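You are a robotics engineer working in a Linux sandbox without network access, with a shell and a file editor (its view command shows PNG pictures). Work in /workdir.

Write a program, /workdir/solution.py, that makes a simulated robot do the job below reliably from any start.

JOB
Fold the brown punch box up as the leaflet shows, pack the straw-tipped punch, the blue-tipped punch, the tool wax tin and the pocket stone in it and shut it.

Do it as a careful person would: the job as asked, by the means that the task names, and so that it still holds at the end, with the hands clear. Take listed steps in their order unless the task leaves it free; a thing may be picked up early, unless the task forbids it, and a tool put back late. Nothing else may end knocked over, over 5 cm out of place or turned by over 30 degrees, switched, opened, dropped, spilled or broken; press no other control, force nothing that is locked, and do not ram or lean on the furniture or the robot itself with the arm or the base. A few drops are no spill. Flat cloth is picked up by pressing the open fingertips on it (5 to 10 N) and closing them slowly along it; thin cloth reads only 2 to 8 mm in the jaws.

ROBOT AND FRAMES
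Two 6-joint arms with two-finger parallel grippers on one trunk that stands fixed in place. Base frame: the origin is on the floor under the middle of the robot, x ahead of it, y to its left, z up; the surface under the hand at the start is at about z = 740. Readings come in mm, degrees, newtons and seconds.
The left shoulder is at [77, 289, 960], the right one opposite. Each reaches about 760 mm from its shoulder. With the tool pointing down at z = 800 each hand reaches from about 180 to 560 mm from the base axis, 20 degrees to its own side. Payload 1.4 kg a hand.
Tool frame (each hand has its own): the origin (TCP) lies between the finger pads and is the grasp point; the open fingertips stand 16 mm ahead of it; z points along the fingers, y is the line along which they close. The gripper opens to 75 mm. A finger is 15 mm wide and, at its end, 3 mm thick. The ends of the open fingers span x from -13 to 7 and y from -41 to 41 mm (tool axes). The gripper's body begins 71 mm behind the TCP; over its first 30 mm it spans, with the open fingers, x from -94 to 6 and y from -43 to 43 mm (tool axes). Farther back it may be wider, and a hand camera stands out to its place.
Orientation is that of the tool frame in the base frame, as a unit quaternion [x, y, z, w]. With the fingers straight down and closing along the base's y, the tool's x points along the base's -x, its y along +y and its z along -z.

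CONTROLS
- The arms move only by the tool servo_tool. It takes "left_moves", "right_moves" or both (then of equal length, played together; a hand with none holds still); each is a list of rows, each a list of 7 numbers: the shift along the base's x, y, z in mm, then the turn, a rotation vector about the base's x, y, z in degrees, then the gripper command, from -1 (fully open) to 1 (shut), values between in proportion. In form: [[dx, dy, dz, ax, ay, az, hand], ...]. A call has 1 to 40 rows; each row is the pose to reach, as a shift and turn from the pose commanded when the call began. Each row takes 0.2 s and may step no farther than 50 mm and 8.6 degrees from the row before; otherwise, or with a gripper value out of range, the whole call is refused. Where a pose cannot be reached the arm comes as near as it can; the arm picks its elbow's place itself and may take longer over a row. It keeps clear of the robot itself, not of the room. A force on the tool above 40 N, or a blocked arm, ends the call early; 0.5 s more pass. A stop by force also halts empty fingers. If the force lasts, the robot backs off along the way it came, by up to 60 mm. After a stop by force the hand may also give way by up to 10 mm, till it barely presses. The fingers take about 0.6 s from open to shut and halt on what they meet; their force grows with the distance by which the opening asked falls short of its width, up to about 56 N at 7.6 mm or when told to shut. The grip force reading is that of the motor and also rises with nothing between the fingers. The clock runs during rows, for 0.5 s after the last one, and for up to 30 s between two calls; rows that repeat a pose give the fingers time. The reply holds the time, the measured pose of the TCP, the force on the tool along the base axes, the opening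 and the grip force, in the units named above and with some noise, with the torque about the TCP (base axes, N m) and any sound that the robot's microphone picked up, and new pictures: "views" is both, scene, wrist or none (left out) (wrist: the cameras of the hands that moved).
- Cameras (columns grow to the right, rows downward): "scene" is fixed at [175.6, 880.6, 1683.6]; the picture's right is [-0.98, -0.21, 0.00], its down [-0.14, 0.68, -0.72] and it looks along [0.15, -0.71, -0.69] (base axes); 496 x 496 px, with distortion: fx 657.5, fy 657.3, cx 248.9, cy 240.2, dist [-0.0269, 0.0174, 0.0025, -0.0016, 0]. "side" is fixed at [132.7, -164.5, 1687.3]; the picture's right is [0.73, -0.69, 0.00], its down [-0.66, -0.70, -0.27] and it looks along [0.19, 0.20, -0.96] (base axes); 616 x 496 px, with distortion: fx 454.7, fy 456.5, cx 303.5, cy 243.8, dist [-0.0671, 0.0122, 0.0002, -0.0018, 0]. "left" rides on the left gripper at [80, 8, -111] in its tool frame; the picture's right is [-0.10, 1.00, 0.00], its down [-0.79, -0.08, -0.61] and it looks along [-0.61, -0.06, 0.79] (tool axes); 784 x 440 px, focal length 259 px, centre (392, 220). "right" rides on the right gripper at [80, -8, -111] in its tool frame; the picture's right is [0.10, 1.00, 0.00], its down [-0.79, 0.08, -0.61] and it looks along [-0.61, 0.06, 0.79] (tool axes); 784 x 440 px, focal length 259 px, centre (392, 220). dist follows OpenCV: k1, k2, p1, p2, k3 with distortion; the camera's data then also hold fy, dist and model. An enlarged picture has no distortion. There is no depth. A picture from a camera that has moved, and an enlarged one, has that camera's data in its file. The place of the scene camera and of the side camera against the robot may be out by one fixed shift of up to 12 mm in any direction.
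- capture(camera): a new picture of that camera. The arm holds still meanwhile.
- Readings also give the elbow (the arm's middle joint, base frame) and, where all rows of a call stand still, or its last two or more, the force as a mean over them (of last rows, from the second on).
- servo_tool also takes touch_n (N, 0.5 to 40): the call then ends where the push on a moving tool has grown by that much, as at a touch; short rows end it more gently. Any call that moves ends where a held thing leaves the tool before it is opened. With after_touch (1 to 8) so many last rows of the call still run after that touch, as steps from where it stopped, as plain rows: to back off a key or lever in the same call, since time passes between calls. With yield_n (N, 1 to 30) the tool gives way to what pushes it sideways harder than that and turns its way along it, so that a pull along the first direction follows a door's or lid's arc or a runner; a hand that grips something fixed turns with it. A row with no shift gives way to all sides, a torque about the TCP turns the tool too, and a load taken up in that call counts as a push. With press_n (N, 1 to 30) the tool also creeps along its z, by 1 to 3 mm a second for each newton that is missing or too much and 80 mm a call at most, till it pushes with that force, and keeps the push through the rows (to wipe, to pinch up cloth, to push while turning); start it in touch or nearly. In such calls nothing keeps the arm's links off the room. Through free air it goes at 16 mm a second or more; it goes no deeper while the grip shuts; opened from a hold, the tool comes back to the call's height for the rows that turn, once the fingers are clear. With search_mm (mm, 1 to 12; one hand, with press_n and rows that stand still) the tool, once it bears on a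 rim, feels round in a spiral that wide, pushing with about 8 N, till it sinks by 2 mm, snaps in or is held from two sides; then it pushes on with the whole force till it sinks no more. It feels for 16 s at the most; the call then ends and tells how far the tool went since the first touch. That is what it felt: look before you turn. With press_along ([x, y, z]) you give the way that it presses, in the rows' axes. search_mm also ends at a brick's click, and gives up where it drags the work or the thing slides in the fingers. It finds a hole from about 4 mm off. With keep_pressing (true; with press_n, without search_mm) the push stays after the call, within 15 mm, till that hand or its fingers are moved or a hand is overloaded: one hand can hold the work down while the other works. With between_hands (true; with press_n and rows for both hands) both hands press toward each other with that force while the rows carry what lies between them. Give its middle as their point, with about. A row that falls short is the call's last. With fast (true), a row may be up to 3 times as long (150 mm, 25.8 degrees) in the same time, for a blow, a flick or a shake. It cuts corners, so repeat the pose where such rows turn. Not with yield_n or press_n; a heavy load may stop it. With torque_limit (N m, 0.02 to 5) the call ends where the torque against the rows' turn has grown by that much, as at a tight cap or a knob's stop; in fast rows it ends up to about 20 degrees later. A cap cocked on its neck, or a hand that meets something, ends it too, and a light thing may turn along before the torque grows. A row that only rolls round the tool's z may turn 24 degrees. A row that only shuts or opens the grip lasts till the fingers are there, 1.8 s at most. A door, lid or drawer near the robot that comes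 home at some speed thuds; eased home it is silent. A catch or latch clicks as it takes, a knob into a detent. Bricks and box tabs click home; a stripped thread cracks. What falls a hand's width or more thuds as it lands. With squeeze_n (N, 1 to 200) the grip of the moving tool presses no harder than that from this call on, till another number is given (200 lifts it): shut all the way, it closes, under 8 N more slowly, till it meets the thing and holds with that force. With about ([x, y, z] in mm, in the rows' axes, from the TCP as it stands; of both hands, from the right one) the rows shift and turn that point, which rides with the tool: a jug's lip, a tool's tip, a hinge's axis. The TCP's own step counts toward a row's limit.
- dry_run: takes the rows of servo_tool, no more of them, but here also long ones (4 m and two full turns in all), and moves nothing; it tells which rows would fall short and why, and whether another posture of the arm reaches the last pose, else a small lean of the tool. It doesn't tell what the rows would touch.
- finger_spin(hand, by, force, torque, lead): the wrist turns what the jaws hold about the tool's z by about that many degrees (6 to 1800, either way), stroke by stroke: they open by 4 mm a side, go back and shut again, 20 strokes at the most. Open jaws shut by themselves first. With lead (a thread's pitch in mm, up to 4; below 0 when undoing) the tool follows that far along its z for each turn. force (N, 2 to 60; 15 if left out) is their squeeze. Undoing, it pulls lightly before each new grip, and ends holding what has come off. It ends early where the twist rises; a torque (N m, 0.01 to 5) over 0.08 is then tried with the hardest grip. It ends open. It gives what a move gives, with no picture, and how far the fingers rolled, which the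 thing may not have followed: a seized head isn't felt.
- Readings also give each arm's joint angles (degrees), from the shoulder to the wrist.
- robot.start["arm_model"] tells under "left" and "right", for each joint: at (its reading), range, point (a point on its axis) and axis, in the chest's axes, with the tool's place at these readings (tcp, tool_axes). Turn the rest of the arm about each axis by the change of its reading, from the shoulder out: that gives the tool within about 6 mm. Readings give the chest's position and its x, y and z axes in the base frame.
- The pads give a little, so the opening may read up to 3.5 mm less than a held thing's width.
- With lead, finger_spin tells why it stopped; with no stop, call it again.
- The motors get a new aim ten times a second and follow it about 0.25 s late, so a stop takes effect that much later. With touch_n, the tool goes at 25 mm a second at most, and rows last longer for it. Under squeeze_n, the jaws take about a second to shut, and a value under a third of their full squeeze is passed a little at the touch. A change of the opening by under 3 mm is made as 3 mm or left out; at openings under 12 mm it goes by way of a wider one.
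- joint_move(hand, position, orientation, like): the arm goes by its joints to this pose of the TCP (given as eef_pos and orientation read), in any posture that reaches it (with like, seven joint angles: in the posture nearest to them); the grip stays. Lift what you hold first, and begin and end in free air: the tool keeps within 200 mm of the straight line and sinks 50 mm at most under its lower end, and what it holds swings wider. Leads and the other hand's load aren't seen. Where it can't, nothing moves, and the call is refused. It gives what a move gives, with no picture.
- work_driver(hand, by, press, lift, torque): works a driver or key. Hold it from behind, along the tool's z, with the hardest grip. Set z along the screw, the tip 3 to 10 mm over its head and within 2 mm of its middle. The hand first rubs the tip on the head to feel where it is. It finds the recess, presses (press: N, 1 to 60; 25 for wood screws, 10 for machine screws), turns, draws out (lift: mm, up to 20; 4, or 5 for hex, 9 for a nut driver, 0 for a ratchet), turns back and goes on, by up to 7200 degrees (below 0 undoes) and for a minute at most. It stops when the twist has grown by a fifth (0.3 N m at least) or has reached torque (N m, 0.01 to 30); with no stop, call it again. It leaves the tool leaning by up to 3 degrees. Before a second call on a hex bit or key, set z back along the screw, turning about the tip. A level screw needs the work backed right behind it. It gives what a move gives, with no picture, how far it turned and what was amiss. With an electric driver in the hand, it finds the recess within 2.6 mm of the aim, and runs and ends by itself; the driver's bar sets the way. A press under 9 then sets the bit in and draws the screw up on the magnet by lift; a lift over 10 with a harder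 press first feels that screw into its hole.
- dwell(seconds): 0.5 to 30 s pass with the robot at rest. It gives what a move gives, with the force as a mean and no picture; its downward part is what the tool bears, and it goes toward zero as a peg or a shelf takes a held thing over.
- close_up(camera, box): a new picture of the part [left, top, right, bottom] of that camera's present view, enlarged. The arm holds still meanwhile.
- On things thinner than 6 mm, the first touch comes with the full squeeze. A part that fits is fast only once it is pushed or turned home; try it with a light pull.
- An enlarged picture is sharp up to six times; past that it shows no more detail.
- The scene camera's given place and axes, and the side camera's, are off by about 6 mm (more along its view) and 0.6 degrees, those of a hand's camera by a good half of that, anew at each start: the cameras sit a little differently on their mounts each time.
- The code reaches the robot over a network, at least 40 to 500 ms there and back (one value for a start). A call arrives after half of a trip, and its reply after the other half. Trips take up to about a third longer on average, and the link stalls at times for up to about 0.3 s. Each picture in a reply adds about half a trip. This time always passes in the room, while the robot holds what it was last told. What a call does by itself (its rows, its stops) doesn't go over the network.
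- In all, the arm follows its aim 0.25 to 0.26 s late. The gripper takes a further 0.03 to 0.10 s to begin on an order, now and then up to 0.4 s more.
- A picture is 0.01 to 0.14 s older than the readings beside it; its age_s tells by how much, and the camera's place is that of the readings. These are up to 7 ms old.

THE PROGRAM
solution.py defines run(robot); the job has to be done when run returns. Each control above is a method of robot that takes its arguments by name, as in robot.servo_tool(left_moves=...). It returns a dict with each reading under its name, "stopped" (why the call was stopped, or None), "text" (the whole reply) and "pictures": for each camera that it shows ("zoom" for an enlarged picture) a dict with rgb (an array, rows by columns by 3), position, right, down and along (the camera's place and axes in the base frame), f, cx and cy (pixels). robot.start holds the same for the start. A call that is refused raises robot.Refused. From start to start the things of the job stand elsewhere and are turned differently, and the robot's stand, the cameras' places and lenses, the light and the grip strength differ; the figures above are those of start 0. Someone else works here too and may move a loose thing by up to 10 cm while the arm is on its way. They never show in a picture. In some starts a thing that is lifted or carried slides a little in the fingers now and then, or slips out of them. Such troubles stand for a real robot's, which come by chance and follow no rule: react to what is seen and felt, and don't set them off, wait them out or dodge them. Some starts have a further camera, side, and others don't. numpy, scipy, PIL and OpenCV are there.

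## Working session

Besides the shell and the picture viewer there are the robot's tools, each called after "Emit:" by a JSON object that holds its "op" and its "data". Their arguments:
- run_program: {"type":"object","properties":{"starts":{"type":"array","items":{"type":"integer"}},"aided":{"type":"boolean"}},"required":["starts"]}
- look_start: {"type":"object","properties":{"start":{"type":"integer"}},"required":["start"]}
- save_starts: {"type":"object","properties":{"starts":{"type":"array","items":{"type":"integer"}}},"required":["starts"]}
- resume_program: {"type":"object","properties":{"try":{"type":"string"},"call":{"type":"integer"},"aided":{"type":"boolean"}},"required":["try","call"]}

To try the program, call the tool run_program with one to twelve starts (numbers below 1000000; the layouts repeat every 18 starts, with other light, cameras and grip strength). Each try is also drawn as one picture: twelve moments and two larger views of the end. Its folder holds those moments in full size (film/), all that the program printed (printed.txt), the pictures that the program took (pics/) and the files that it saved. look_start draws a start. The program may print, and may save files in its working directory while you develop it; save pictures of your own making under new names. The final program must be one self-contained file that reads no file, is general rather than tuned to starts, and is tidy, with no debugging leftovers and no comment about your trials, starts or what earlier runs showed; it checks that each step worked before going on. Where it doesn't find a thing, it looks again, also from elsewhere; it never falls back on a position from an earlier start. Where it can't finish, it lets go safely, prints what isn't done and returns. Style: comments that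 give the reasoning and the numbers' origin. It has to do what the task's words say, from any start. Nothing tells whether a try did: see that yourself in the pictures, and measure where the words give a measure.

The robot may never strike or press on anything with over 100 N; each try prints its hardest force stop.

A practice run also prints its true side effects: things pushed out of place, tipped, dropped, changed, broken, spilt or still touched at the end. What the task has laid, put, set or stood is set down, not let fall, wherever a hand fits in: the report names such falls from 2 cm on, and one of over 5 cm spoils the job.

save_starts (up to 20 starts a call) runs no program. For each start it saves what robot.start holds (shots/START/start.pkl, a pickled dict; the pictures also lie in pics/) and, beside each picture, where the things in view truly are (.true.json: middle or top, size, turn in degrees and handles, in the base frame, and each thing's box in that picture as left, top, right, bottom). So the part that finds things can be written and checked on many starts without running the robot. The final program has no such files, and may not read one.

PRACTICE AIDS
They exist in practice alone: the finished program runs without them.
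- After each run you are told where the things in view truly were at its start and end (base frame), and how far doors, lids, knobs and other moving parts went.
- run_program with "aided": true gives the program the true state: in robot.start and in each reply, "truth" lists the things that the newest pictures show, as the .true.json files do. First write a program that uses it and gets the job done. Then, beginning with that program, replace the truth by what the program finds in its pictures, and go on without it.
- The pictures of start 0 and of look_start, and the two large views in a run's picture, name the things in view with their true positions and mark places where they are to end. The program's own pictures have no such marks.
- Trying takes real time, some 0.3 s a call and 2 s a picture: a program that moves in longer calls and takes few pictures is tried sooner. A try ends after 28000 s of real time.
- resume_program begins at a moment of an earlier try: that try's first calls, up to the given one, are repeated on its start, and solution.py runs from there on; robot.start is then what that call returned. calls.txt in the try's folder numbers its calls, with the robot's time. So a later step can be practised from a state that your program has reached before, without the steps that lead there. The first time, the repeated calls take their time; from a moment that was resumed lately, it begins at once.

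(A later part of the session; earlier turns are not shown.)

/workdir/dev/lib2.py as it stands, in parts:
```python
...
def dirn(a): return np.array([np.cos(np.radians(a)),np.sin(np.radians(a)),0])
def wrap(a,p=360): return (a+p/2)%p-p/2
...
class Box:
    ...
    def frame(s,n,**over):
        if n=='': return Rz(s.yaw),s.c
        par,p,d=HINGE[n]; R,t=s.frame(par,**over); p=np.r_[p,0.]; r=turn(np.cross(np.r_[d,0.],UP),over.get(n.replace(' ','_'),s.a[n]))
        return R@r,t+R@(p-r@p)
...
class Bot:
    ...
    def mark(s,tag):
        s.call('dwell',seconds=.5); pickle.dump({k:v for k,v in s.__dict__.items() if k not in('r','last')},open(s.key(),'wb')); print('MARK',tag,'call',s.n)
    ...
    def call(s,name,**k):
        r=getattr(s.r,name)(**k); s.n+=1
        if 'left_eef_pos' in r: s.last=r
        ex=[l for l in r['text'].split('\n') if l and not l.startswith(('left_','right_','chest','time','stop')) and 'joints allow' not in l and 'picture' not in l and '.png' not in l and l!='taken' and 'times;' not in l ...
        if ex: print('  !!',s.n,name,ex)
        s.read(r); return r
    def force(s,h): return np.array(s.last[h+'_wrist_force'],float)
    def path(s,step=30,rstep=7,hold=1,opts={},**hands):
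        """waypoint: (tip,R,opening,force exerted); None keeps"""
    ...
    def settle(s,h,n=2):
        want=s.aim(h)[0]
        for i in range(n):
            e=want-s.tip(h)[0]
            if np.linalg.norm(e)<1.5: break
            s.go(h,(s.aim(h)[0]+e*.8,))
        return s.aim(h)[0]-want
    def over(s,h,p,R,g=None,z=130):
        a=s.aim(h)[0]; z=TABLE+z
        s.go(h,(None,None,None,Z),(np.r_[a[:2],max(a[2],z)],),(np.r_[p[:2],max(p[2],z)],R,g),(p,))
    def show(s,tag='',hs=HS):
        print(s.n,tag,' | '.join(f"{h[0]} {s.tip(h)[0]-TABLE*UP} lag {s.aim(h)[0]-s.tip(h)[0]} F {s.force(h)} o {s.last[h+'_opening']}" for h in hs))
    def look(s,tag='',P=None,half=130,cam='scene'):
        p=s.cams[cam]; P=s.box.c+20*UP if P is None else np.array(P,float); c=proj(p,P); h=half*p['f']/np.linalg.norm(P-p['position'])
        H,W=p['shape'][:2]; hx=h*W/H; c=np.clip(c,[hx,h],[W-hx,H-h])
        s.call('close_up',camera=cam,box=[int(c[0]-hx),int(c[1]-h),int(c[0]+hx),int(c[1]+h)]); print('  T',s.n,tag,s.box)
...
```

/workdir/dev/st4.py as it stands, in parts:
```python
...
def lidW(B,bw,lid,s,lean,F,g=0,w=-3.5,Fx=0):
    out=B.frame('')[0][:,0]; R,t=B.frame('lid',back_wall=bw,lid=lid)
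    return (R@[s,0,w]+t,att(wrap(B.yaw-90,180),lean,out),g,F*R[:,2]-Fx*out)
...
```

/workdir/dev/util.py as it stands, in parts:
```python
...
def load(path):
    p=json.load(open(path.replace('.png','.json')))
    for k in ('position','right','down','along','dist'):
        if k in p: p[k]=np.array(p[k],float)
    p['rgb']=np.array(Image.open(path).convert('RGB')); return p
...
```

```bash
cd /workdir; cat dev/st4.py
```

```text
from st3 import *
def jaws(b,h,o,n=4,**k):
    b.call('servo_tool',**{h+'_moves':[[0,0,0,0,0,0,1-2*o/75]]*n},**k); b.grip[h]=o
def holdfront(b,F=12):
    B=b.box; h='right'; R=att(wrap(B.yaw-90,180)); p=B.at('',-60.6,0,20)
    b.over(h,p+45*UP,R,34,z=80); e=b.settle(h); b.go(h,(p+e,),step=12); jaws(b,h,0,squeeze_n=40); b.go(h,(None,None,None,-F*UP))
def slide(b,c,yaw,F=12):
    B=b.box; h='right'; b.go(h,(None,None,None,Z))
    for it in range(2):
        p,R=b.aim(h); d=np.r_[c-B.c[:2],0]; dy=wrap(yaw-B.yaw)
        b.go(h,*[(B.c+d*k+Rz(dy*k)@(p-B.c),Rz(dy*k)@R) for k in np.linspace(0,1,5 if it==0 else 2)[1:]],step=12,hold=2); b.cap(h,'slid')
    b.go(h,(None,None,None,-F*UP))
def back(b):
    B=b.box; h='left'; H,out=B.hinge('back wall'); yaw=wrap(az(out)-90,180)
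    pry(b,h,'back wall',200,1.3,top=28,N=6,da=4); b.mark('pried')
    def W(bw,lid,s,lean,F,w=-3.5):
        o=dict(back_wall=bw,lid=lid); R,t=B.frame('lid' if s>109 else 'back wall',**o)
        return (R@[s,0,w]+t,att(yaw,lean,out),0,F*R[:,2])
    b.go(h,(flat(H+out*225,30),att(yaw,55,out)),step=15); b.go(h,(flat(H+out*210,7),),(flat(H+out*182,7),),step=8)
    b.go(h,W(12,2,245,55,0),W(25,6,240,55,.8),W(40,12,235,55,1),W(55,22,220,55,1.3),step=12); b.cap(h,'half')
    b.go(h,W(70,22,180,55,2),W(80,20,140,55,3),W(88,16,112,55,5),W(90,16,100,55,7.5),step=10,hold=4); b.cap(h,'up'); b.show('',[h])
    b.go(h,W(90,16,100,60,0,-20),W(90,0,105,62,0,-130),step=12); b.go(h,(b.aim(h)[0]+out*30+UP*150,att(yaw,30,out))); b.cap(h,'free'); b.look()
def wpose(B,name,th,beta=18,r=27,s=192,up=0):
    sv=np.sign(HINGE[name][1][1]); o={name.replace(' ','_'):th}; R,t=B.frame(name,**o); c,n=np.cos(np.radians(beta)),np.sin(np.radians(beta))
    S=R[:,0]; e=R[:,1]*sv; z=-(c*S+n*e); x=-c*e+n*S
    return B.at(name,s,sv*(71.8+r),**o)-z*up,np.c_[x,np.cross(z,x),z]
def wing(b,name,top=168):
    B=b.box; h='left'; a=B.a[name]; p,R=wpose(B,name,a,up=42)
    b.over(h,p,R,40,z=250); e=b.settle(h); b.cap(h,'before')
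    W=lambda th,**k:(wpose(B,name,th,**k)[0]+e,wpose(B,name,th,**k)[1])
    b.go(h,W(a),step=12); jaws(b,h,0,squeeze_n=200); b.cap(h,'pinched')
    import copy; B=copy.deepcopy(B)
    for x0,x1 in ((a,90),(90,135),(135,top)):
        b.go(h,*[W(x) for x in np.linspace(x0,x1,7)],step=8,hold=2); b.cap(h,f'roll {x1}'); b.show('',[h])
    b.go(h,*[W(x) for x in np.linspace(top,92,7)],step=8,hold=2); jaws(b,h,22); b.go(h,W(92,up=75),step=15); b.cap(h,'rest')
def back(b):
    B=b.box; h='left'; H,out=B.hinge('back wall'); yaw=wrap(az(out)-90,180)
    def W(bw,lid,s,lean,F,w=-3.5):
        o=dict(back_wall=bw,lid=lid); R,t=B.frame('lid' if s>109 else 'back wall',**o)
        return (R@[s,0,w]+t,att(yaw,lean,out),0,F*R[:,2])
    b.over(h,flat(H+out*225,30),att(yaw,55,out),0); p0,R0=b.aim('right'); T=turn(np.cross(out,UP),11); E=B.at('',-65,0)
    b.go('right',(None,None,None,Z),(E+T@(p0-E)+12*UP,T@R0),step=10,hold=3); b.cap(h,'lifted'); b.look(half=200)
    b.go(h,(flat(H+out*215,8),),(flat(H+out*178,8),),step=10); b.go(h,W(10,2,243,55,0),step=10)
    b.go('right',(p0,R0),(None,None,None,-12*UP),step=10); b.cap(h,'under')
    b.go(h,W(25,6,240,55,.8),W(40,12,235,55,1),W(55,22,220,55,1.3),step=12); b.cap(h,'half')
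    b.go(h,W(70,22,180,55,2),W(80,20,140,55,3),W(88,16,112,55,5),W(90,16,100,55,7.5),step=10,hold=4); b.cap(h,'up'); b.show('',[h])
    b.go(h,W(90,16,100,60,0,-20),W(90,0,105,62,0,-130),step=12); b.go(h,(b.aim(h)[0]+out*30+UP*150,att(yaw,30,out))); b.cap(h,'free'); b.look()
def letgo(b,h='right',o=30,up=70):
    b.go(h,(None,None,None,Z)); jaws(b,h,o,squeeze_n=200); b.go(h,(b.aim(h)[0]+up*UP,))
def flap(b,top=108):
    import copy; B=copy.deepcopy(b.box); h='right'; out=B.frame('')[0][:,0]; yaw=wrap(B.yaw-90,180); eps=B.a['back wall']+B.a['lid']
    Hf=B.hinge('lid flap')[0]
    def W(el,r=13,up=0): return (Hf+arc(out,el)*(r+up),att(yaw,90-el,out))
    p=B.at('lid flap',227.9+13,0)+out*6; R=att(yaw,-3,out)
    b.over(h,p+45*UP,R,50,z=215); e=b.settle(h); b.go(h,(p+e,),step=12); b.cap(h,'around'); jaws(b,h,0,squeeze_n=30); b.cap(h,'pinched')
    for e0,e1 in ((93,125),(125,eps+top)):
        b.go(h,*[(W(x)[0]+e,W(x)[1]) for x in np.linspace(e0,e1,5)],step=8,hold=2); b.cap(h,f'bent {e1}'); b.show('',[h])
    b.look()
    b.go(h,*[(W(x)[0]+e,W(x)[1]) for x in np.linspace(eps+top,eps+60,5)],step=8); jaws(b,h,30,squeeze_n=200); b.go(h,W(eps+60,up=70)); b.cap(h,'rest')
def put(b,h,name,u,v):
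    B=b.box; t=b.items[name]; c=np.array(t['centre'],float); yaw=wrap(t['yaw'],180) if 'tin' not in name else 0; w=t['size'][1]
    b.over(h,flat(c,45),att(yaw),w+24,z=175 if h=='left' else 90); e=b.settle(h)
    b.go(h,(flat(c,3)+e,),step=12); jaws(b,h,0,5,squeeze_n=25)
    to=B.at('',u,v); R=att(wrap(B.yaw-90,180))
    b.go(h,(flat(c,60),),step=15); b.call('dwell',seconds=1); b.show(name,[h])
    b.over(h,flat(to,70),R,z=175 if h=='left' else 80); e=b.settle(h)
    b.go(h,(flat(to,5)+e,),step=8); jaws(b,h,w+8,squeeze_n=200); b.go(h,(flat(to,90),)); b.cap(h,'put')
def pack(b):
    put(b,'left','straw-tipped punch',38,0); put(b,'left','blue-tipped punch',14,0); b.over('left',P3(400,260,175),None,z=175)
    put(b,'right','tool wax tin',-23,38); put(b,'right','pocket stone',-28,-24)
def lidW(B,bw,lid,s,lean,F,g=0,w=-3.5,Fx=0):
    out=B.frame('')[0][:,0]; R,t=B.frame('lid',back_wall=bw,lid=lid)
    return (R@[s,0,w]+t,att(wrap(B.yaw-90,180),lean,out),g,F*R[:,2]-Fx*out)
def shut1(b):
    B=b.box; h='left'; out=B.frame('')[0][:,0]; yaw=wrap(B.yaw-90,180); bw,l=B.a['back wall'],B.a['lid']
    W=lambda *a,**k:lidW(B,*a,**k)
    b.over('right',B.at('',-72,0,12),att(yaw,55,-out),0,z=80)
    b.over(h,W(bw,l,235,62,0,w=-75)[0]+out*30,W(bw,l,215,62,0)[1],0,z=190); b.go(h,W(bw,l,215,62,0,w=-25),step=15); b.cap(h,'behind')
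    for a in ((bw,l,215,62,0),(60,13,205,58,1.2),(80,25,190,52,1.8),(88,40,180,48,2.5),(90,52,175,42,3),(90,62,175,38,3.3)):
        b.go(h,W(*a),step=10,hold=2); b.cap('right',str(a))
    b.show(); b.look()
```

View /workdir/dev/m1.png

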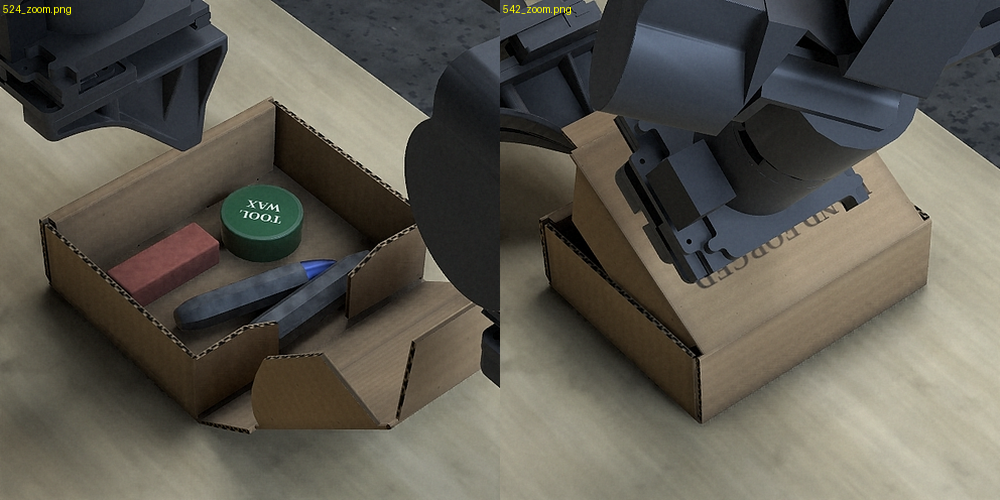

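```bash
cd /workdir; cat dev/kin.py dev/util.py dev/last.sh dev/pr.sh dev/mont.py; tail -20 runs/053_start13/printed.txt; ls runs/053_start13 runs/053_start13/film
```

```text
import numpy as np
from scipy.spatial.transform import Rotation as Rot
def rv(v):
    a=np.sqrt(v[0]*v[0]+v[1]*v[1]+v[2]*v[2])
    if a<1e-12: return np.eye(3)
    k=np.array([[0,-v[2],v[1]],[v[2],0,-v[0]],[-v[1],v[0],0]])/a
    return np.eye(3)+np.sin(a)*k+(1-np.cos(a))*k@k
def lg(R):
    v=np.array([R[2,1]-R[1,2],R[0,2]-R[2,0],R[1,0]-R[0,1]])/2; s=np.linalg.norm(v); c=(np.trace(R)-1)/2
    if s<1e-6: return v if c>0 else Rot.from_matrix(R).as_rotvec()
    return v/s*np.arctan2(s,c)
J6=[0,1,3,4,5,6]
class Kin:
    def __init__(s,m,chest):
        s.at=np.array(m['at'])[J6]; s.rng=np.array(m['range'])[J6]; s.pt=np.array(m['point'])[J6]+chest
        s.ax=np.array(m['axis'])[J6]; s.ax/=np.linalg.norm(s.ax,axis=1)[:,None]
        s.tcp=np.array(m['tcp'])+chest; s.R0=Rot.from_matrix(np.array(m['tool_axes']).T).as_matrix()
    def fk(s,q,full=False):
        R=np.eye(3);t=np.zeros(3);A=[];P=[]
        for i in range(6):
            A.append(R@s.ax[i]);P.append(R@s.pt[i]+t)
            r=rv(s.ax[i]*np.radians(q[i]-s.at[i])); t=t+R@(s.pt[i]-r@s.pt[i]); R=R@r
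        p=R@s.tcp+t
        if full:
            A=np.array(A);P=np.array(P); return p,R@s.R0,np.vstack([np.cross(A,p-P).T,A.T]),P
        return p,R@s.R0
    def ik(s,p,R,q0,clip=True):
        q=np.array(q0,float); W=np.array([1,1,1,200,200,200.])
        for i in range(40):
            pp,RR,J,_=s.fk(q,True); e=np.r_[p-pp,lg(R@RR.T)]*W
            if np.abs(e).max()<.05: break
            J=J*W[:,None]; d=np.linalg.solve(J.T@J+30*np.eye(6),J.T@e); d*=min(1,.5/np.abs(d).max())
            q=q+np.degrees(d)
            if clip: q=np.clip(q,s.rng[:,0],s.rng[:,1])
        return q,np.linalg.norm(e)
import json,numpy as np,cv2
from PIL import Image
def load(path):
    p=json.load(open(path.replace('.png','.json')))
    for k in ('position','right','down','along','dist'):
        if k in p: p[k]=np.array(p[k],float)
    p['rgb']=np.array(Image.open(path).convert('RGB')); return p
def proj(p,P):
    d=np.asarray(P,float)-p['position']; z=d@p['along']
    x=(d@p['right'])/z; y=(d@p['down'])/z
    if 'dist' in p:
        k1,k2,p1,p2,k3=p['dist']; r2=x*x+y*y; g=1+k1*r2+k2*r2*r2+k3*r2**3
        x,y=x*g+2*p1*x*y+p2*(r2+2*x*x), y*g+p1*(r2+2*y*y)+2*p2*x*y
    return np.stack([p['cx']+p['f']*x,p['cy']+p.get('fy',p['f'])*y],-1)
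def rect(p,O,ex,ey,xr,yr,s):
    X,Y=np.meshgrid(np.arange(xr[0],xr[1],1/s),np.arange(yr[1],yr[0],-1/s))
    P=np.asarray(O)+X[...,None]*np.asarray(ex)+Y[...,None]*np.asarray(ey)
    uv=(proj(p,P)-0.5).astype(np.float32)
    return cv2.remap(p['rgb'],uv[...,0],uv[...,1],cv2.INTER_LINEAR)
def grid(im,xr,yr,s,step=10,lab=20):
    o=im.copy()
    for x in range(int(np.ceil(xr[0]/step))*step,int(xr[1]),step):
        cv2.line(o,(int((x-xr[0])*s),0),(int((x-xr[0])*s),o.shape[0]),(0,255,255),1)
    for y in range(int(np.ceil(yr[0]/step))*step,int(yr[1]),step):
        cv2.line(o,(0,int((yr[1]-y)*s)),(o.shape[1],int((yr[1]-y)*s)),(0,255,255),1)
    o=cv2.addWeighted(o,.2,im,.8,0)
    for x in range(int(np.ceil(xr[0]/lab))*lab,int(xr[1]),lab): cv2.putText(o,str(x),(int((x-xr[0])*s)+1,12),0,.4,(255,255,0))
    for y in range(int(np.ceil(yr[0]/lab))*lab,int(yr[1]),lab): cv2.putText(o,str(y),(1,int((yr[1]-y)*s)-1),0,.4,(255,255,0))
    return o
#!/bin/bash
# usage: last.sh cols width pattern...  -> montage of the newest run's pictures
d=$(ls -d /workdir/runs/* | sort | tail -1); c=$1; w=$2; shift 2; f=""
for p in "$@"; do f="$f $(ls $d/pics/$p.png)"; done
python3 /workdir/dev/mont.py /workdir/dev/m1.png $c $w $f
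#!/bin/bash
d=$(ls -d /workdir/runs/* | sort | tail -1); sed -e 's/ box \[/ [/; s/ tilt 0//' $d/printed.txt | cut -c1-${2:-200} | head -${1:-60}
import sys
from PIL import Image, ImageDraw
def mont(files,out,cols,w=None,labels=None):
    ims=[Image.open(f).convert('RGB') if isinstance(f,str) else f for f in files]
    if w: ims=[i.resize((w,int(i.height*w/i.width)),Image.LANCZOS) for i in ims]
    W=max(i.width for i in ims);H=max(i.height for i in ims)
    M=Image.new('RGB',(W*cols,H*((len(ims)+cols-1)//cols)))
    for k,i in enumerate(ims):
        M.paste(i,((k%cols)*W,(k//cols)*H))
        l=labels[k] if labels else (files[k].split('/')[-1] if isinstance(files[k],str) else str(k))
        ImageDraw.Draw(M).text(((k%cols)*W+3,(k//cols)*H+3),l,fill=(255,255,0))
    M.save(out)
if __name__=='__main__':
    mont(sys.argv[4:],sys.argv[1],int(sys.argv[2]),int(sys.argv[3]) or None)
406 straw-tipped punch l [527.  228.1  46.5] lag [ 1.  -2.1 13.5] F [ 0.5  0.  -3.2] o 18.9
  T 413 put box [386. -50.] yaw 90 tilt 0 lbe=91 rbe=91 bw=35 l=7 lf=56 llw=85 rlw=86
420 blue-tipped punch l [539.5 281.5  58.6] lag [-2.6 -0.5  1.4] F [-4.3  0.3 -1.9] o 16.6
  T 426 put box [386. -50.] yaw 90 tilt 0 lbe=91 rbe=91 bw=35 l=7 lf=56 llw=85 rlw=86
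434 tool wax tin r [ 504.9 -328.4   70. ] lag [  0.1  -2.6 -10. ] F [-0.3  0.8 -1.1] o 43.8
  T 441 put box [385. -55.] yaw 91 tilt 0 lbe=91 rbe=91 bw=35 l=7 lf=56 llw=85 rlw=86
448 pocket stone r [ 521.6 -239.1   68.4] lag [-0.6 -1.9 -8.4] F [ 0.9 -0.1 -2.2] o 21.4
  T 455 put box [385. -55.] yaw 91 tilt 0 lbe=91 rbe=91 bw=35 l=7 lf=56 llw=85 rlw=86
  T 456  box [385. -55.] yaw 91 tilt 0 lbe=91 rbe=91 bw=35 l=7 lf=56 llw=85 rlw=86
MARK packed call 457
  T 461 behind box [385. -55.] yaw 91 tilt 0 lbe=91 rbe=91 bw=35 l=7 lf=56 llw=85 rlw=86
  T 463 (35.0, 6.7, 215, 62, 0) box [385. -55.] yaw 91 tilt 0 lbe=91 rbe=91 bw=35 l=7 lf=56 llw=85 rlw=86
  T 465 (60, 13, 205, 58, 1.2) box [385. -55.] yaw 91 tilt 0 lbe=91 rbe=91 bw=35 l=10 lf=56 llw=85 rlw=86
  T 467 (80, 25, 190, 52, 1.8) box [385. -55.] yaw 91 tilt 0 lbe=91 rbe=91 bw=87 l=14 lf=56 llw=85 rlw=86
  T 469 (88, 40, 180, 48, 2.5) box [385. -55.] yaw 91 tilt 0 lbe=91 rbe=91 bw=91 l=34 lf=56 llw=85 rlw=86
  T 471 (90, 52, 175, 42, 3) box [385. -55.] yaw 91 tilt 0 lbe=91 rbe=91 bw=91 l=48 lf=56 llw=85 rlw=86
  T 473 (90, 62, 175, 38, 3.3) box [385. -55.] yaw 91 tilt 0 lbe=91 rbe=91 bw=91 l=59 lf=56 llw=87 rlw=87
473  l [384.3 -50.8  82.1] lag [ 0.6  3.9 -1.6] F [ 3.4 -1.   1.3] o 0.0 | r [ 388.  -123.9   32. ] lag [ -1.7  -3.1 -18.5] F [-0.7  0.2 -0.1] o 0.0
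  T 474  box [385. -55.] yaw 91 tilt 0 lbe=91 rbe=91 bw=91 l=59 lf=56 llw=87 rlw=87
MARK over call 475
runs/053_start13:
calls.txt
film
film.png
pics
printed.txt
solution.py

runs/053_start13/film:
00_540s.png
01_571s.png
02_571s.png
03_603s.png
04_639s.png
05_673s.png
06_673s.png
07_710s.png
08_748s.png
09_789s.png
10_789s.png
11_817s.png
```

```bash
cd /workdir; cat >> dev/st4.py <<'E'
def shut2(b,r=27,s=175):
    B=b.box; out=B.frame('')[0][:,0]; yaw=wrap(B.yaw-90,180)
    def FW(bw,l,f,lean,F,w=-3.5):
        R,t=B.frame('lid flap',back_wall=bw,lid=l,lid_flap=f)
        return (R@[227.9+r,0,w]+t,att(yaw,lean,-out),0,F*R[:,2])
    l,f=B.a['lid'],B.a['lid flap']
    p=FW(90,l,f,35,0,w=-25)
    b.go('right',(B.at('',-110,0,60),),(p[0]-out*30,p[1]),p,step=15); e=b.settle('right'); b.cap('right','above'); b.show()
    for a,c in (((90,60,f,35,0),(3.3,0)),((90,61,70,38,3.5),(3.3,1)),((90,62,85,42,5.5),(4,3.5)),((90,64,98,48,6.5),(4.5,5)),((90,66,105,52,7),(4.5,5.5)),((90,71,103,55,7),(5,5.5)),((90,76,100,55,6.5),(6,5))):
        b.path(right=[FW(*a)],left=[lidW(B,90,a[1]+3,s,38,c[0],Fx=c[1])],step=5,hold=2); b.cap('right',str(a)); b.show()
    b.look(cam='side',half=110)
def shut3(b,s=175):
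    B=b.box; out=B.frame('')[0][:,0]
    p=b.tip('right')[0]
    b.path(right=[(p-out*3,None,None,Z),(p-out*30+12*UP,)],left=[lidW(B,90,80,s,38,6,Fx=2)],step=6,hold=2); b.cap('right','away')
    b.go('left',lidW(B,90,90,s,35,6,Fx=2),step=5,hold=3); b.cap('right','home'); b.show()
    b.go('left',lidW(B,90,90,s,35,12,Fx=2),step=5,hold=3); b.cap('right','home12'); b.show()
    b.go('left',(None,None,None,Z),(b.aim('left')[0]+60*UP+30*out,),step=8); b.cap('right','free'); b.call('dwell',seconds=20); b.over('left',P3(400,260,175),None,z=120); b.look()
E
cat > solution.py <<'E'
import sys; sys.path.insert(0,'/workdir/dev')
from st4 import *
def run(robot):
    b=Bot(robot); B=b.box
    shut2(b); b.mark('tucked'); shut3(b)
E
```

```text
(no output)
```

Emit:
{"op": "resume_program", "data": {"try": "053_start13", "call": 475, "aided": true}}

```text
start 13: the program ran to its end; ended at 871 s after 31 calls; force stops 0; side effects: punch box flap is still touched; picture: runs/054_start13/film.png
truly, at the start (base frame, mm): brown punch box middle [360.0, -50.0, 741.0], turned -93.0 degrees; straw-tipped punch middle [471.0, 128.0, 749.0], turned -31.0 degrees; brown punch box inside top [361.0, -50.0, 743.0], turned -93.0 degrees; blue-tipped punch middle [395.0, 243.0, 748.0], turned -146.0 degrees; tool wax tin middle [406.0, -231.0, 749.0], turned -53.0 degrees; pocket stone middle [499.0, -212.0, 748.0], turned -100.0 degrees; brown punch box right side middle [354.0, -149.0, 741.0], turned to -0.0 degrees (shut 90.0, open 0.0); brown punch box left front ear middle [276.0, 54.0, 741.0], turned to -0.0 degrees (shut 90.0, open 0.0); brown punch box left side middle [365.0, 49.0, 741.0], turned to -0.0 degrees (shut 90.0, open 0.0); brown punch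 box right back ear middle [440.0, -154.0, 741.0], turned to 0.0 degrees (shut 90.0, open 0.0); brown punch box right front ear middle [265.0, -144.0, 741.0], turned to -0.0 degrees (shut 90.0, open 0.0); brown punch box left back ear middle [451.0, 44.0, 741.0], turned to 0.0 degrees (shut 90.0, open 0.0); brown punch box front wall middle [273.0, -45.0, 741.0], turned to -0.0 degrees (shut 90.0, open 0.0); brown punch box back wall middle [446.0, -55.0, 741.0], turned to -0.0 degrees (shut 90.0, open 0.0); brown punch box wall top middle [247.0, -44.0, 741.0], turned to -0.0 degrees (shut 90.0, open 0.0); brown punch box inner wall middle [222.0, -42.0, 741.0], turned to -0.0 degrees (shut 90.0, open 0.0)
truly, at the end (base frame, mm): brown punch box middle [385.0, -55.0, 741.0], turned 1.0 degrees; straw-tipped punch middle [384.0, -10.0, 752.0], turned 5.0 degrees; brown punch box inside top [385.0, -54.0, 743.0], turned 1.0 degrees; blue-tipped punch middle [388.0, -36.0, 751.0], turned 172.0 degrees; tool wax tin middle [354.0, -75.0, 752.0], turned -52.0 degrees; pocket stone middle [414.0, -82.0, 751.0], turned -179.0 degrees; brown punch box lid flap middle [386.0, -108.0, 839.0], turned to 34.8 degrees (shut 90.0, open 0.0); brown punch box wall top middle [386.0, -116.0, 787.0], turned to 84.5 degrees (shut 90.0, open 0.0); brown punch box front wall middle [386.0, -120.0, 764.0], turned to 89.4 degrees (shut 90.0, open 0.0); brown punch box inner wall middle [386.0, -113.0, 765.0], turned to 94.6 degrees (shut 90.0, open 0.0); brown punch box left front ear middle [338.0, -117.0, 764.0], turned to 89.6 degrees (shut 90.0, open 0.0); brown punch box lid middle [385.0, -38.0, 814.0], turned to 68.5 degrees (shut 90.0, open 0.0); brown punch box right front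 ear middle [435.0, -115.0, 764.0], turned to 89.6 degrees (shut 90.0, open 0.0); brown punch box left lid wing middle [312.0, -50.0, 801.0], turned to 86.6 degrees (shut 90.0, open 0.0); brown punch box right lid wing middle [458.0, -47.0, 801.0], turned to 86.7 degrees (shut 90.0, open 0.0); brown punch box left side middle [308.0, -57.0, 764.0], turned to 88.9 degrees (shut 90.0, open 0.0)
truly, parts that move: brown punch box right side turns from 90 (shut) to 0 (open) degrees: -0 at the start, -0 to 89 on the way, 88.9 at the end; brown punch box left front ear turns from 90 (shut) to 0 (open) degrees: -0 at the start, -0 to 89.6 on the way, 89.6 at the end; brown punch box left side turns from 90 (shut) to 0 (open) degrees: -0 at the start, -0 to 88.9 on the way, 88.9 at the end; brown punch box right back ear turns from 90 (shut) to 0 (open) degrees: 0 at the start, 0 to 98.8 on the way, 91.8 at the end; brown punch box right front ear turns from 90 (shut) to 0 (open) degrees: -0 at the start, -0 to 89.6 on the way, 89.6 at the end; brown punch box left back ear turns from 90 (shut) to 0 (open) degrees: 0 at the start, 0 to 91.2 on the way, 91.2 at the end; brown punch box front wall turns from 90 (shut) to 0 (open) degrees: -0 at the start, -0 to 89.4 on the way, 89.4 at the end; brown punch box back wall turns from 90 (shut) to 0 (open) degrees: -0 at the start, -0 to 90.6 on the way, 83.5 at the end
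llw=87 rlw=87
481  l [384.3 -50.6  80. ] lag [ 0.6  3.  -0.5] F [-1.2  1.4  2.2] o 0.0 | r [ 387.6 -115.2  116. ] lag [ -1.5  -3.8 -18.9] F [-0.1 -0.4  0.6] o 0.0
  T 483 (90, 61, 70, 38, 3.5) box [385. -55.] yaw 91 tilt 0 lbe=91 rbe=92 bw=91 l=62 lf=56 llw=87 rlw=87
483  l [384.1 -51.7  78.6] lag [ 0.7  3.6 -0.1] F [-0.3  0.4  2.1] o 0.0 | r [ 386.1 -110.9  102.3] lag [ -0.   -6.1 -13.3] F [ 0.   0.  -0.1] o 0.0
  T 485 (90, 62, 85, 42, 5.5) box [385. -55.] yaw 91 tilt 0 lbe=91 rbe=92 bw=91 l=64 lf=56 llw=87 rlw=87
485  l [384.2 -55.7  77.5] lag [ 0.7  7.  -0. ] F [-0.4  1.4  1.1] o 0.0 | r [383.4 -99.8  96.8] lag [  2.6 -13.1 -15.3] F [-5.6 -0.5  1.1] o 0.0
  T 487 (90, 64, 98, 48, 6.5) box [385. -55.] yaw 91 tilt 0 lbe=91 rbe=92 bw=91 l=67 lf=56 llw=87 rlw=87
487  l [384.2 -61.7  76.4] lag [ 0.7 11.9 -1. ] F [-1.   0.7  0.5] o 0.0 | r [382.4 -91.9  95.1] lag [  3.5 -17.  -21.1] F [-0.1  0.1  0.6] o 0.0
  T 489 (90, 66, 105, 52, 7) box [385. -55.] yaw 91 tilt 0 lbe=91 rbe=92 bw=91 l=68 lf=56 llw=87 rlw=87
489  l [384.  -64.1  76.2] lag [ 0.9 13.4 -2.8] F [0.5 1.8 2.1] o 0.0 | r [382.2 -86.9  94.1] lag [  3.7 -19.7 -25.4] F [0.4 1.5 1.4] o 0.0
  T 491 (90, 71, 103, 55, 7) box [385. -55.] yaw 91 tilt 0 lbe=91 rbe=92 bw=91 l=73 lf=56 llw=87 rlw=87
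491  l [383.7 -66.6  69.6] lag [ 1.2 13.9 -1.5] F [-2.   2.6  0.7] o 0.0 | r [383.  -90.   85.4] lag [  2.9 -19.  -26.7] F [ 0.5 -0.4  1.3] o 0.0
  T 493 (90, 76, 100, 55, 6.5) box [385. -55.] yaw 91 tilt 0 lbe=91 rbe=92 bw=91 l=79 lf=56 llw=87 rlw=87
493  l [383.  -66.7  61.6] lag [ 2.  12.3  1. ] F [0.4 0.3 1.8] o 0.0 | r [382.3 -92.3  74.7] lag [  3.6 -18.8 -26.1] F [-0.6  0.5  0.5] o 0.0
  T 494  box [385. -55.] yaw 91 tilt 0 lbe=91 rbe=92 bw=91 l=79 lf=56 llw=87 rlw=87
MARK tucked call 495
  T 497 away box [385. -55.] yaw 91 tilt 0 lbe=91 rbe=92 bw=90 l=83 lf=49 llw=87 rlw=87
  T 499 home box [385. -55.] yaw 91 tilt 0 lbe=91 rbe=92 bw=89 l=86 lf=36 llw=87 rlw=87
499  l [382.2 -62.   52.5] lag [ 2.8  5.7 -2.3] F [-0.9  1.1  5.7] o 0.0 | r [ 382.5 -118.6   98.6] lag [  0.4  -3.7 -11.9] F [-0.6  0.5 -1.1] o 0.0
  T 501 home12 box [385. -55.] yaw 91 tilt 0 lbe=91 rbe=92 bw=87 l=90 lf=10 llw=87 rlw=87
501  l [381.6 -59.7  48. ] lag [3.4 3.5 2.1] F [ 0.9 -0.4  9.4] o 0.0 | r [ 382.6 -118.6   98.6] lag [  0.3  -3.7 -11.9] F [-1.3  0.  -0.8] o 0.0
  T 503 free box [385. -55.] yaw 91 tilt 0 lbe=91 rbe=92 bw=84 l=69 lf=34 llw=87 rlw=87
  T 506  box [385. -55.] yaw 91 tilt 0 lbe=91 rbe=92 bw=84 l=68 lf=35 llw=87 rlw=87
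```

```bash
cd /workdir; cat > solution.py <<'E'
import sys; sys.path.insert(0,'/workdir/dev')
from st4 import *
def run(robot):
    b=Bot(robot); rng=np.random.default_rng(1); log=[]
    for i in range(26):
        T={}
        for h,s in (('left',1),('right',-1)):
            for k in range(50):
                p=P3(rng.uniform(330,450),s*rng.uniform(90,200),rng.uniform(90,150)); R=att(rng.uniform(-30,30),rng.uniform(0,45),dirn(s*rng.uniform(70,130)))
                if i%2: p=b.aim(h)[0]+rng.normal(size=3)*8; R=b.aim(h)[1]
                qq,e=b.K[h].ik(p-R@TIP,R,b.qd[h],False)
                if e<1 and qq[3]<80: break
            T[h]=[(p,R,0)]
        q0={h:b.q(h) for h in HS}; c0=dict(b.qc)
        b.path(**T,hold=i%3)
        e={h:dict(q0=q0[h],c0=c0[h],qc=b.qc[h],q=b.q(h),raw=np.array(b.last[h+'_joint angles'])[J6],F=b.force(h),T=b.last[h+'_torque']) for h in HS}
        b.call('dwell',seconds=1.5)
        for h in HS: e[h]['q2']=b.q(h)
        log.append(e)
    pickle.dump((log,b.K),open('log.pkl','wb'))
E
```

```text
(no output)
```

Emit:
{"op": "run_program", "data": {"starts": [13,2], "aided": true}}

```text
start 13: the program ran to its end; ended at 93 s after 52 calls; force stops 0; side effects: none; picture: runs/055_start13/film.png
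truly, at the start (base frame, mm): brown punch box middle [360.0, -50.0, 741.0], turned -93.0 degrees; straw-tipped punch middle [471.0, 128.0, 749.0], turned -31.0 degrees; brown punch box inside top [361.0, -50.0, 743.0], turned -93.0 degrees; blue-tipped punch middle [395.0, 243.0, 748.0], turned -146.0 degrees; tool wax tin middle [406.0, -231.0, 749.0], turned -53.0 degrees; pocket stone middle [499.0, -212.0, 748.0], turned -100.0 degrees; brown punch box right side middle [354.0, -149.0, 741.0], turned to -0.0 degrees (shut 90.0, open 0.0); brown punch box left front ear middle [276.0, 54.0, 741.0], turned to -0.0 degrees (shut 90.0, open 0.0); brown punch box left side middle [365.0, 49.0, 741.0], turned to -0.0 degrees (shut 90.0, open 0.0); brown punch box right back ear middle [440.0, -154.0, 741.0], turned to 0.0 degrees (shut 90.0, open 0.0); brown punch box right front ear middle [265.0, -144.0, 741.0], turned to -0.0 degrees (shut 90.0, open 0.0); brown punch box left back ear middle [451.0, 44.0, 741.0], turned to 0.0 degrees (shut 90.0, open 0.0); brown punch box front wall middle [273.0, -45.0, 741.0], turned to -0.0 degrees (shut 90.0, open 0.0); brown punch box back wall middle [446.0, -55.0, 741.0], turned to -0.0 degrees (shut 90.0, open 0.0); brown punch box wall top middle [247.0, -44.0, 741.0], turned to -0.0 degrees (shut 90.0, open 0.0); brown punch box inner wall middle [222.0, -42.0, 741.0], turned to -0.0 degrees (shut 90.0, open 0.0)
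truly, at the end (base frame, mm): brown punch box middle [360.0, -50.0, 741.0], turned -93.0 degrees; straw-tipped punch middle [471.0, 128.0, 749.0], turned -31.0 degrees; brown punch box inside top [361.0, -50.0, 743.0], turned -93.0 degrees; blue-tipped punch middle [395.0, 243.0, 748.0], turned -146.0 degrees; tool wax tin middle [406.0, -231.0, 749.0], turned -53.0 degrees; pocket stone middle [499.0, -212.0, 748.0], turned -100.0 degrees; brown punch box right side middle [354.0, -149.0, 741.0], turned to -0.0 degrees (shut 90.0, open 0.0); brown punch box right back ear middle [440.0, -154.0, 741.0], turned to 0.0 degrees (shut 90.0, open 0.0); brown punch box back wall middle [446.0, -55.0, 741.0], turned to -0.0 degrees (shut 90.0, open 0.0); brown punch box right front ear middle [265.0, -144.0, 741.0], turned to -0.0 degrees (shut 90.0, open 0.0); brown punch box left side middle [365.0, 49.0, 741.0], turned to -0.0 degrees (shut 90.0, open 0.0); brown punch box right lid wing middle [525.0, -148.0, 741.0], turned to 0.0 degrees (shut 90.0, open 0.0); brown punch box left front ear middle [276.0, 54.0, 741.0], turned to -0.0 degrees (shut 90.0, open 0.0); brown punch box front wall middle [273.0, -45.0, 741.0], turned to -0.0 degrees (shut 90.0, open 0.0); brown punch box lid middle [528.0, -59.0, 741.0], turned to -0.0 degrees (shut 90.0, open 0.0); brown punch box wall top middle [247.0, -44.0, 741.0], turned to -0.0 degrees (shut 90.0, open 0.0)
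truly, parts that move: brown punch box right side turns from 90 (shut) to 0 (open) degrees: -0 at the start, -0 to -0 on the way, -0 at the end; brown punch box left front ear turns from 90 (shut) to 0 (open) degrees: -0 at the start, -0 to -0 on the way, -0 at the end; brown punch box left side turns from 90 (shut) to 0 (open) degrees: -0 at the start, -0 to -0 on the way, -0 at the end; brown punch box right back ear turns from 90 (shut) to 0 (open) degrees: 0 at the start, 0 to 0 on the way, 0 at the end; brown punch box right front ear turns from 90 (shut) to 0 (open) degrees: -0 at the start, -0 to -0 on the way, -0 at the end; brown punch box left back ear turns from 90 (shut) to 0 (open) degrees: 0 at the start, 0 to 0 on the way, 0 at the end; brown punch box front wall turns from 90 (shut) to 0 (open) degrees: -0 at the start, -0 to -0 on the way, -0 at the end; brown punch box back wall turns from 90 (shut) to 0 (open) degrees: -0 at the start, -0 to -0 on the way, -0 at the end

start 2: the program ran to its end; ended at 98 s after 52 calls; force stops 0; side effects: none; picture: runs/055_start2/film.png
truly, at the start (base frame, mm): brown punch box middle [408.0, -72.0, 741.0], turned -94.0 degrees; straw-tipped punch middle [448.0, 144.0, 749.0], turned -144.0 degrees; brown punch box inside top [409.0, -72.0, 743.0], turned -94.0 degrees; blue-tipped punch middle [622.0, 100.0, 748.0], turned 5.0 degrees; tool wax tin middle [414.0, -290.0, 749.0], turned -63.0 degrees; pocket stone middle [538.0, -364.0, 748.0], turned 60.0 degrees; brown punch box right front ear middle [312.0, -165.0, 741.0], turned to -0.0 degrees (shut 90.0, open 0.0); brown punch box right side middle [401.0, -171.0, 741.0], turned to -0.0 degrees (shut 90.0, open 0.0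); brown punch box front wall middle [321.0, -66.0, 741.0], turned to -0.0 degrees (shut 90.0, open 0.0); brown punch box wall top middle [295.0, -64.0, 741.0], turned to -0.0 degrees (shut 90.0, open 0.0); brown punch box right back ear middle [487.0, -176.0, 741.0], turned to 0.0 degrees (shut 90.0, open 0.0); brown punch box inner wall middle [270.0, -62.0, 741.0], turned to -0.0 degrees (shut 90.0, open 0.0); brown punch box back wall middle [494.0, -78.0, 741.0], turned to -0.0 degrees (shut 90.0, open 0.0); folded blue t-shirt middle [540.0, 508.0, 769.0], turned -89.0 degrees; brown punch box right lid wing middle [572.0, -172.0, 741.0], turned to 0.0 degrees (shut 90.0, open 0.0); brown punch box left front ear middle [325.0, 33.0, 741.0], turned to -0.0 degrees (shut 90.0, open 0.0)
truly, at the end (base frame, mm): brown punch box middle [408.0, -72.0, 741.0], turned -94.0 degrees; straw-tipped punch middle [448.0, 144.0, 749.0], turned -144.0 degrees; brown punch box inside top [409.0, -72.0, 743.0], turned -94.0 degrees; blue-tipped punch middle [622.0, 100.0, 748.0], turned 5.0 degrees; tool wax tin middle [414.0, -290.0, 749.0], turned -63.0 degrees; pocket stone middle [538.0, -364.0, 748.0], turned 60.0 degrees; brown punch box right side middle [401.0, -171.0, 741.0], turned to -0.0 degrees (shut 90.0, open 0.0); brown punch box right front ear middle [312.0, -165.0, 741.0], turned to -0.0 degrees (shut 90.0, open 0.0); brown punch box front wall middle [321.0, -66.0, 741.0], turned to -0.0 degrees (shut 90.0, open 0.0); brown punch box right back ear middle [487.0, -176.0, 741.0], turned to 0.0 degrees (shut 90.0, open 0.0); brown punch box wall top middle [295.0, -64.0, 741.0], turned to -0.0 degrees (shut 90.0, open 0.0); brown punch box back wall middle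 [494.0, -78.0, 741.0], turned to -0.0 degrees (shut 90.0, open 0.0); brown punch box inner wall middle [270.0, -62.0, 741.0], turned to -0.0 degrees (shut 90.0, open 0.0); brown punch box left front ear middle [325.0, 33.0, 741.0], turned to -0.0 degrees (shut 90.0, open 0.0); brown punch box left side middle [414.0, 27.0, 741.0], turned to -0.0 degrees (shut 90.0, open 0.0); brown punch box right lid wing middle [572.0, -172.0, 741.0], turned to 0.0 degrees (shut 90.0, open 0.0)
truly, parts that move: brown punch box right front ear turns from 90 (shut) to 0 (open) degrees: -0 at the start, -0 to -0 on the way, -0 at the end; brown punch box right side turns from 90 (shut) to 0 (open) degrees: -0 at the start, -0 to -0 on the way, -0 at the end; brown punch box front wall turns from 90 (shut) to 0 (open) degrees: -0 at the start, -0 to -0 on the way, -0 at the end; brown punch box wall top turns from 90 (shut) to 0 (open) degrees: -0 at the start, -0 to -0 on the way, -0 at the end; brown punch box right back ear turns from 90 (shut) to 0 (open) degrees: 0 at the start, 0 to 0 on the way, 0 at the end; brown punch box inner wall turns from 90 (shut) to 0 (open) degrees: -0 at the start, -0 to -0 on the way, -0 at the end; brown punch box back wall turns from 90 (shut) to 0 (open) degrees: -0 at the start, -0 to -0 on the way, -0 at the end; brown punch box right lid wing turns from 90 (shut) to 0 (open) degrees: 0 at the start, 0 to 0 on the way, 0 at the end
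```

```bash
cd /workdir; cat > dev/f1.py <<'E'
import sys; sys.path.insert(0,'/workdir/dev')
from lib2 import *
np.set_printoptions(precision=2)
for st in (13,2):
    log,K=pickle.load(open(f'/workdir/runs/055_start{st}/log.pkl','rb'))
    for h in HS:
        lag=np.array([e[h]['qc']-e[h]['q2'] for e in log]); mv=np.array([e[h]['q2']-e[h]['q0'] for e in log]); creep=np.array([e[h]['q2']-e[h]['q'] for e in log])
        print(st,h,'creep by hold',[np.abs(creep[k::3]).mean().round(3) for k in range(3)])
        for j in range(6):
            P=lag[mv[:,j]>.5,j]; N=lag[mv[:,j]<-.5,j]
            print('  J',j+1,'pos %.2f±%.2f neg %.2f±%.2f'%(P.mean(),P.std(),N.mean(),N.std()),len(P),len(N),'d %.2f bias %.2f'%((P.mean()-N.mean())/2,(P.mean()+N.mean())/2))
e=log
for j in (1,2,3):
  print(j,[(round(float(x['right']['q2'][j]-x['right']['q0'][j]),1),round(float(x['right']['qc'][j]-x['right']['q2'][j]),2)) for x in e])
E
python3 dev/f1.py
```

```text
13 left creep by hold [np.float64(0.05), np.float64(0.028), np.float64(0.027)]
  J 1 pos 0.19±0.10 neg -0.10±0.18 9 9 d 0.14 bias 0.04
  J 2 pos 0.36±0.14 neg -0.24±0.21 12 11 d 0.30 bias 0.06
  J 3 pos 0.01±0.31 neg -0.35±0.27 12 10 d 0.18 bias -0.17
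  J 4 pos 0.39±0.29 neg -0.17±0.18 9 13 d 0.28 bias 0.11
  J 5 pos 0.29±0.17 neg -0.13±0.24 6 7 d 0.21 bias 0.08
  J 6 pos 0.22±0.14 neg -0.32±0.28 12 9 d 0.27 bias -0.05
13 right creep by hold [np.float64(0.048), np.float64(0.029), np.float64(0.046)]
  J 1 pos 0.09±0.20 neg -0.18±0.12 7 10 d 0.13 bias -0.04
  J 2 pos 0.31±0.17 neg -0.44±0.16 12 7 d 0.37 bias -0.06
  J 3 pos 0.42±0.15 neg -0.16±0.23 8 13 d 0.29 bias 0.13
  J 4 pos 0.24±0.26 neg -0.57±0.18 9 10 d 0.41 bias -0.17
  J 5 pos 0.26±0.06 neg -0.28±0.14 4 10 d 0.27 bias -0.01
  J 6 pos 0.29±0.12 neg -0.22±0.17 8 11 d 0.26 bias 0.04
2 left creep by hold [np.float64(0.067), np.float64(0.035), np.float64(0.023)]
  J 1 pos 0.12±0.11 neg -0.15±0.07 12 9 d 0.13 bias -0.02
  J 2 pos 0.52±0.13 neg -0.18±0.16 12 9 d 0.35 bias 0.17
  J 3 pos -0.19±0.19 neg -0.54±0.26 13 11 d 0.18 bias -0.37
  J 4 pos 0.65±0.27 neg -0.20±0.17 8 13 d 0.42 bias 0.23
  J 5 pos 0.27±0.30 neg -0.23±0.16 6 7 d 0.25 bias 0.02
  J 6 pos 0.07±0.21 neg -0.28±0.20 14 8 d 0.17 bias -0.10
2 right creep by hold [np.float64(0.06), np.float64(0.042), np.float64(0.012)]
  J 1 pos 0.15±0.08 neg -0.17±0.09 9 10 d 0.16 bias -0.01
  J 2 pos 0.21±0.17 neg -0.45±0.17 12 8 d 0.33 bias -0.12
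  J 3 pos 0.31±0.27 neg -0.07±0.31 7 14 d 0.19 bias 0.12
  J 4 pos 0.22±0.17 neg -0.51±0.23 8 11 d 0.36 bias -0.14
  J 5 pos 0.38±0.07 neg -0.24±0.12 4 9 d 0.31 bias 0.07
  J 6 pos 0.31±0.17 neg -0.06±0.11 9 11 d 0.18 bias 0.12
1 [(20.0, 0.36), (-0.1, -0.39), (-5.6, -0.38), (-0.0, -0.1), (-5.8, -0.33), (-0.1, -0.48), (4.4, 0.39), (0.1, 0.26), (-11.8, -0.46), (1.2, 0.3), (2.3, 0.46), (2.6, 0.26), (3.0, 0.4), (-0.0, 0.28), (11.6, -0.01), (1.9, -0.07), (-11.9, -0.3), (-0.6, -0.43), (17.9, 0.1), (1.2, 0.12), (-16.3, -0.74), (-1.2, -0.71), (-0.7, -0.26), (0.3, 0.16), (8.4, 0.09), (0.7, 0.08)]
2 [(-1.8, 0.3), (1.1, 0.1), (14.6, 0.14), (0.1, 0.3), (-10.7, -0.08), (-0.4, -0.33), (-4.8, -0.44), (-1.4, -0.26), (26.1, 0.54), (0.2, 0.44), (-3.5, -0.52), (-0.7, -0.56), (-12.6, -0.43), (2.3, 0.01), (-6.2, 0.28), (-0.0, 0.25), (-2.2, 0.13), (1.0, 0.08), (-20.3, -0.0), (-2.6, 0.04), (31.7, 0.69), (2.2, 0.65), (-7.4, 0.15), (-3.0, 0.35), (-7.7, 0.13), (0.4, 0.4)]
3 [(-28.2, -0.36), (-0.4, -0.19), (-14.3, -0.32), (0.3, 0.02), (19.2, 0.14), (0.4, 0.35), (-0.4, 0.09), (1.3, 0.36), (-20.7, -0.81), (-2.1, -0.83), (-0.5, 0.26), (-0.7, -0.04), (27.3, 0.37), (-1.9, -0.34), (8.3, -0.07), (-1.5, -0.7), (3.8, 0.43), (0.1, 0.12), (-0.2, 0.13), (1.1, 0.34), (-22.2, -0.44), (-0.8, -0.49), (20.3, 0.06), (1.7, 0.13), (-3.1, -0.49), (-1.8, -0.76)]
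```

```bash
cd /workdir; for r in 048 049 050 051 052 053; do echo == $r; grep -h -E "lag|!!|MARK" runs/${r}_start13/printed.txt | cut -c1-190 | head -14; done
```

```text
== 048
283  l [446.5 -11.2  35.7] lag [-3.2  1.7 -8.7] F [-1.8  1.9  2.2] o 0.0
290  l [320.3 -11.5  24.5] lag [6.4 2.  2.5] F [ 2.4 -1.1 -1.1] o 0.0
MARK ears call 293
305  l [383.8  12.7  53.5] lag [  0.   16.  -16.3] F [1.  0.6 0.9] o 0.0
MARK back call 310
== 049
305  l [387.6  16.8  62.4] lag [ -1.6  11.  -25.2] F [-1.5  5.2  3.6] o 0.0
MARK back call 310
MARK slid call 317
  !! 319 servo_tool ["left hand out of reach, approached as far as the arm can: row 1 (row 1: the arm would meet the robot's body; short by 4.0 mm and 0.0 degrees)"]
319 stop l [192.9  94.8 134.2] lag [0. 0. 0.] F [0.  0.8 1. ] o 40.0 | r [416.9 -53.9  20.9] lag [0. 0. 0.] F [ 2.5  1.  12.8] o 9.0
== 050
MARK slid call 317
  !! 319 servo_tool ["left hand out of reach, approached as far as the arm can: row 1 (row 1: the arm would meet the robot's body; short by 3.0 mm and 0.0 degrees)"]
319 stop l [258.   64.8 132.8] lag [0. 0. 0.] F [-0.7 -0.1  1.4] o 41.0 | r [ 453.5 -123.1   20. ] lag [0. 0. 0.] F [ 1.9  1.4 12.5] o 9.0
== 051
MARK slid call 317
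325  l [361.9  -0.3 116.8] lag [ 0.   2.1 -2.9] F [-1.7  1.9  0.8] o 1.9
327  l [379.4  10.5 112.6] lag [ 0.2  1.1 -3.2] F [-2.9  0.8  1.3] o 2.2
329  l [384.6  19.6 107.9] lag [-0.5  0.3 -3.6] F [-2.4  1.7  1.1] o 1.9
348  l [433.3  94.3 109.7] lag [-1.1 -1.7 -0.1] F [ 1.9 -0.5  0.9] o 1.9
350  l [411.8  91.3 103.7] lag [ 0.7 -1.3  0.4] F [-0.1  0.1  2.1] o 1.9
352  l [403.9  95.3  97.6] lag [ 0.5 -1.8  0.2] F [-0.5  1.4  2.3] o 1.9
MARK wings call 358
== 052
324  l [361.5   0.2 115.8] lag [-2.3  2.3 -2.9] F [ 0.8 -1.2  0.2] o 1.9
326  l [378.   10.9 110.5] lag [-1.3  1.5 -2.3] F [-1.4 -0.5 -0.1] o 1.9
328  l [381.1  23.9 100.8] lag [ 0.7  0.5 -0.6] F [-1.   0.9  1.8] o 2.6
346  l [432.6  96.9 109.5] lag [-1.9 -1.2 -0.8] F [1.2 0.2 1.3] o 1.9
348  l [411.4  94.3 104. ] lag [-0.5 -1.2 -0.9] F [2.9 0.1 1. ] o 1.9
350  l [400.1 102.2  92.8] lag [ 0.3 -3.3  0.8] F [-0.5  0.   2.8] o 2.6
MARK wings call 365
373  r [355.1  46.1 121.3] lag [ -1.   -2.1 -13.6] F [ 1.1  0.1 -0.1] o 2.2
375  r [358.4  44.8 123.8] lag [ -3.2  -4.8 -20.8] F [ 0.1 -0.4  2.9] o 2.2
MARK flap call 381
MARK P2 call 399
405 straw-tipped punch l [526.9 227.7  48.7] lag [ 1.  -1.7 11.3] F [-1.3  0.5 -2.5] o 18.9
419 blue-tipped punch l [538.4 281.7  58.4] lag [-1.4 -0.7  1.6] F [-4.1 -0.3 -2.2] o 16.6
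432 tool wax tin r [ 505.7 -328.5   70.3] lag [ -0.7  -2.5 -10.3] F [ 0.8  0.3 -1.4] o 43.8
== 053
406 straw-tipped punch l [527.  228.1  46.5] lag [ 1.  -2.1 13.5] F [ 0.5  0.  -3.2] o 18.9
420 blue-tipped punch l [539.5 281.5  58.6] lag [-2.6 -0.5  1.4] F [-4.3  0.3 -1.9] o 16.6
434 tool wax tin r [ 504.9 -328.4   70. ] lag [  0.1  -2.6 -10. ] F [-0.3  0.8 -1.1] o 43.8
448 pocket stone r [ 521.6 -239.1   68.4] lag [-0.6 -1.9 -8.4] F [ 0.9 -0.1 -2.2] o 21.4
MARK packed call 457
473  l [384.3 -50.8  82.1] lag [ 0.6  3.9 -1.6] F [ 3.4 -1.   1.3] o 0.0 | r [ 388.  -123.9   32. ] lag [ -1.7  -3.1 -18.5] F [-0.7  0.2 -0.1] o 0.0
MARK over call 475
```

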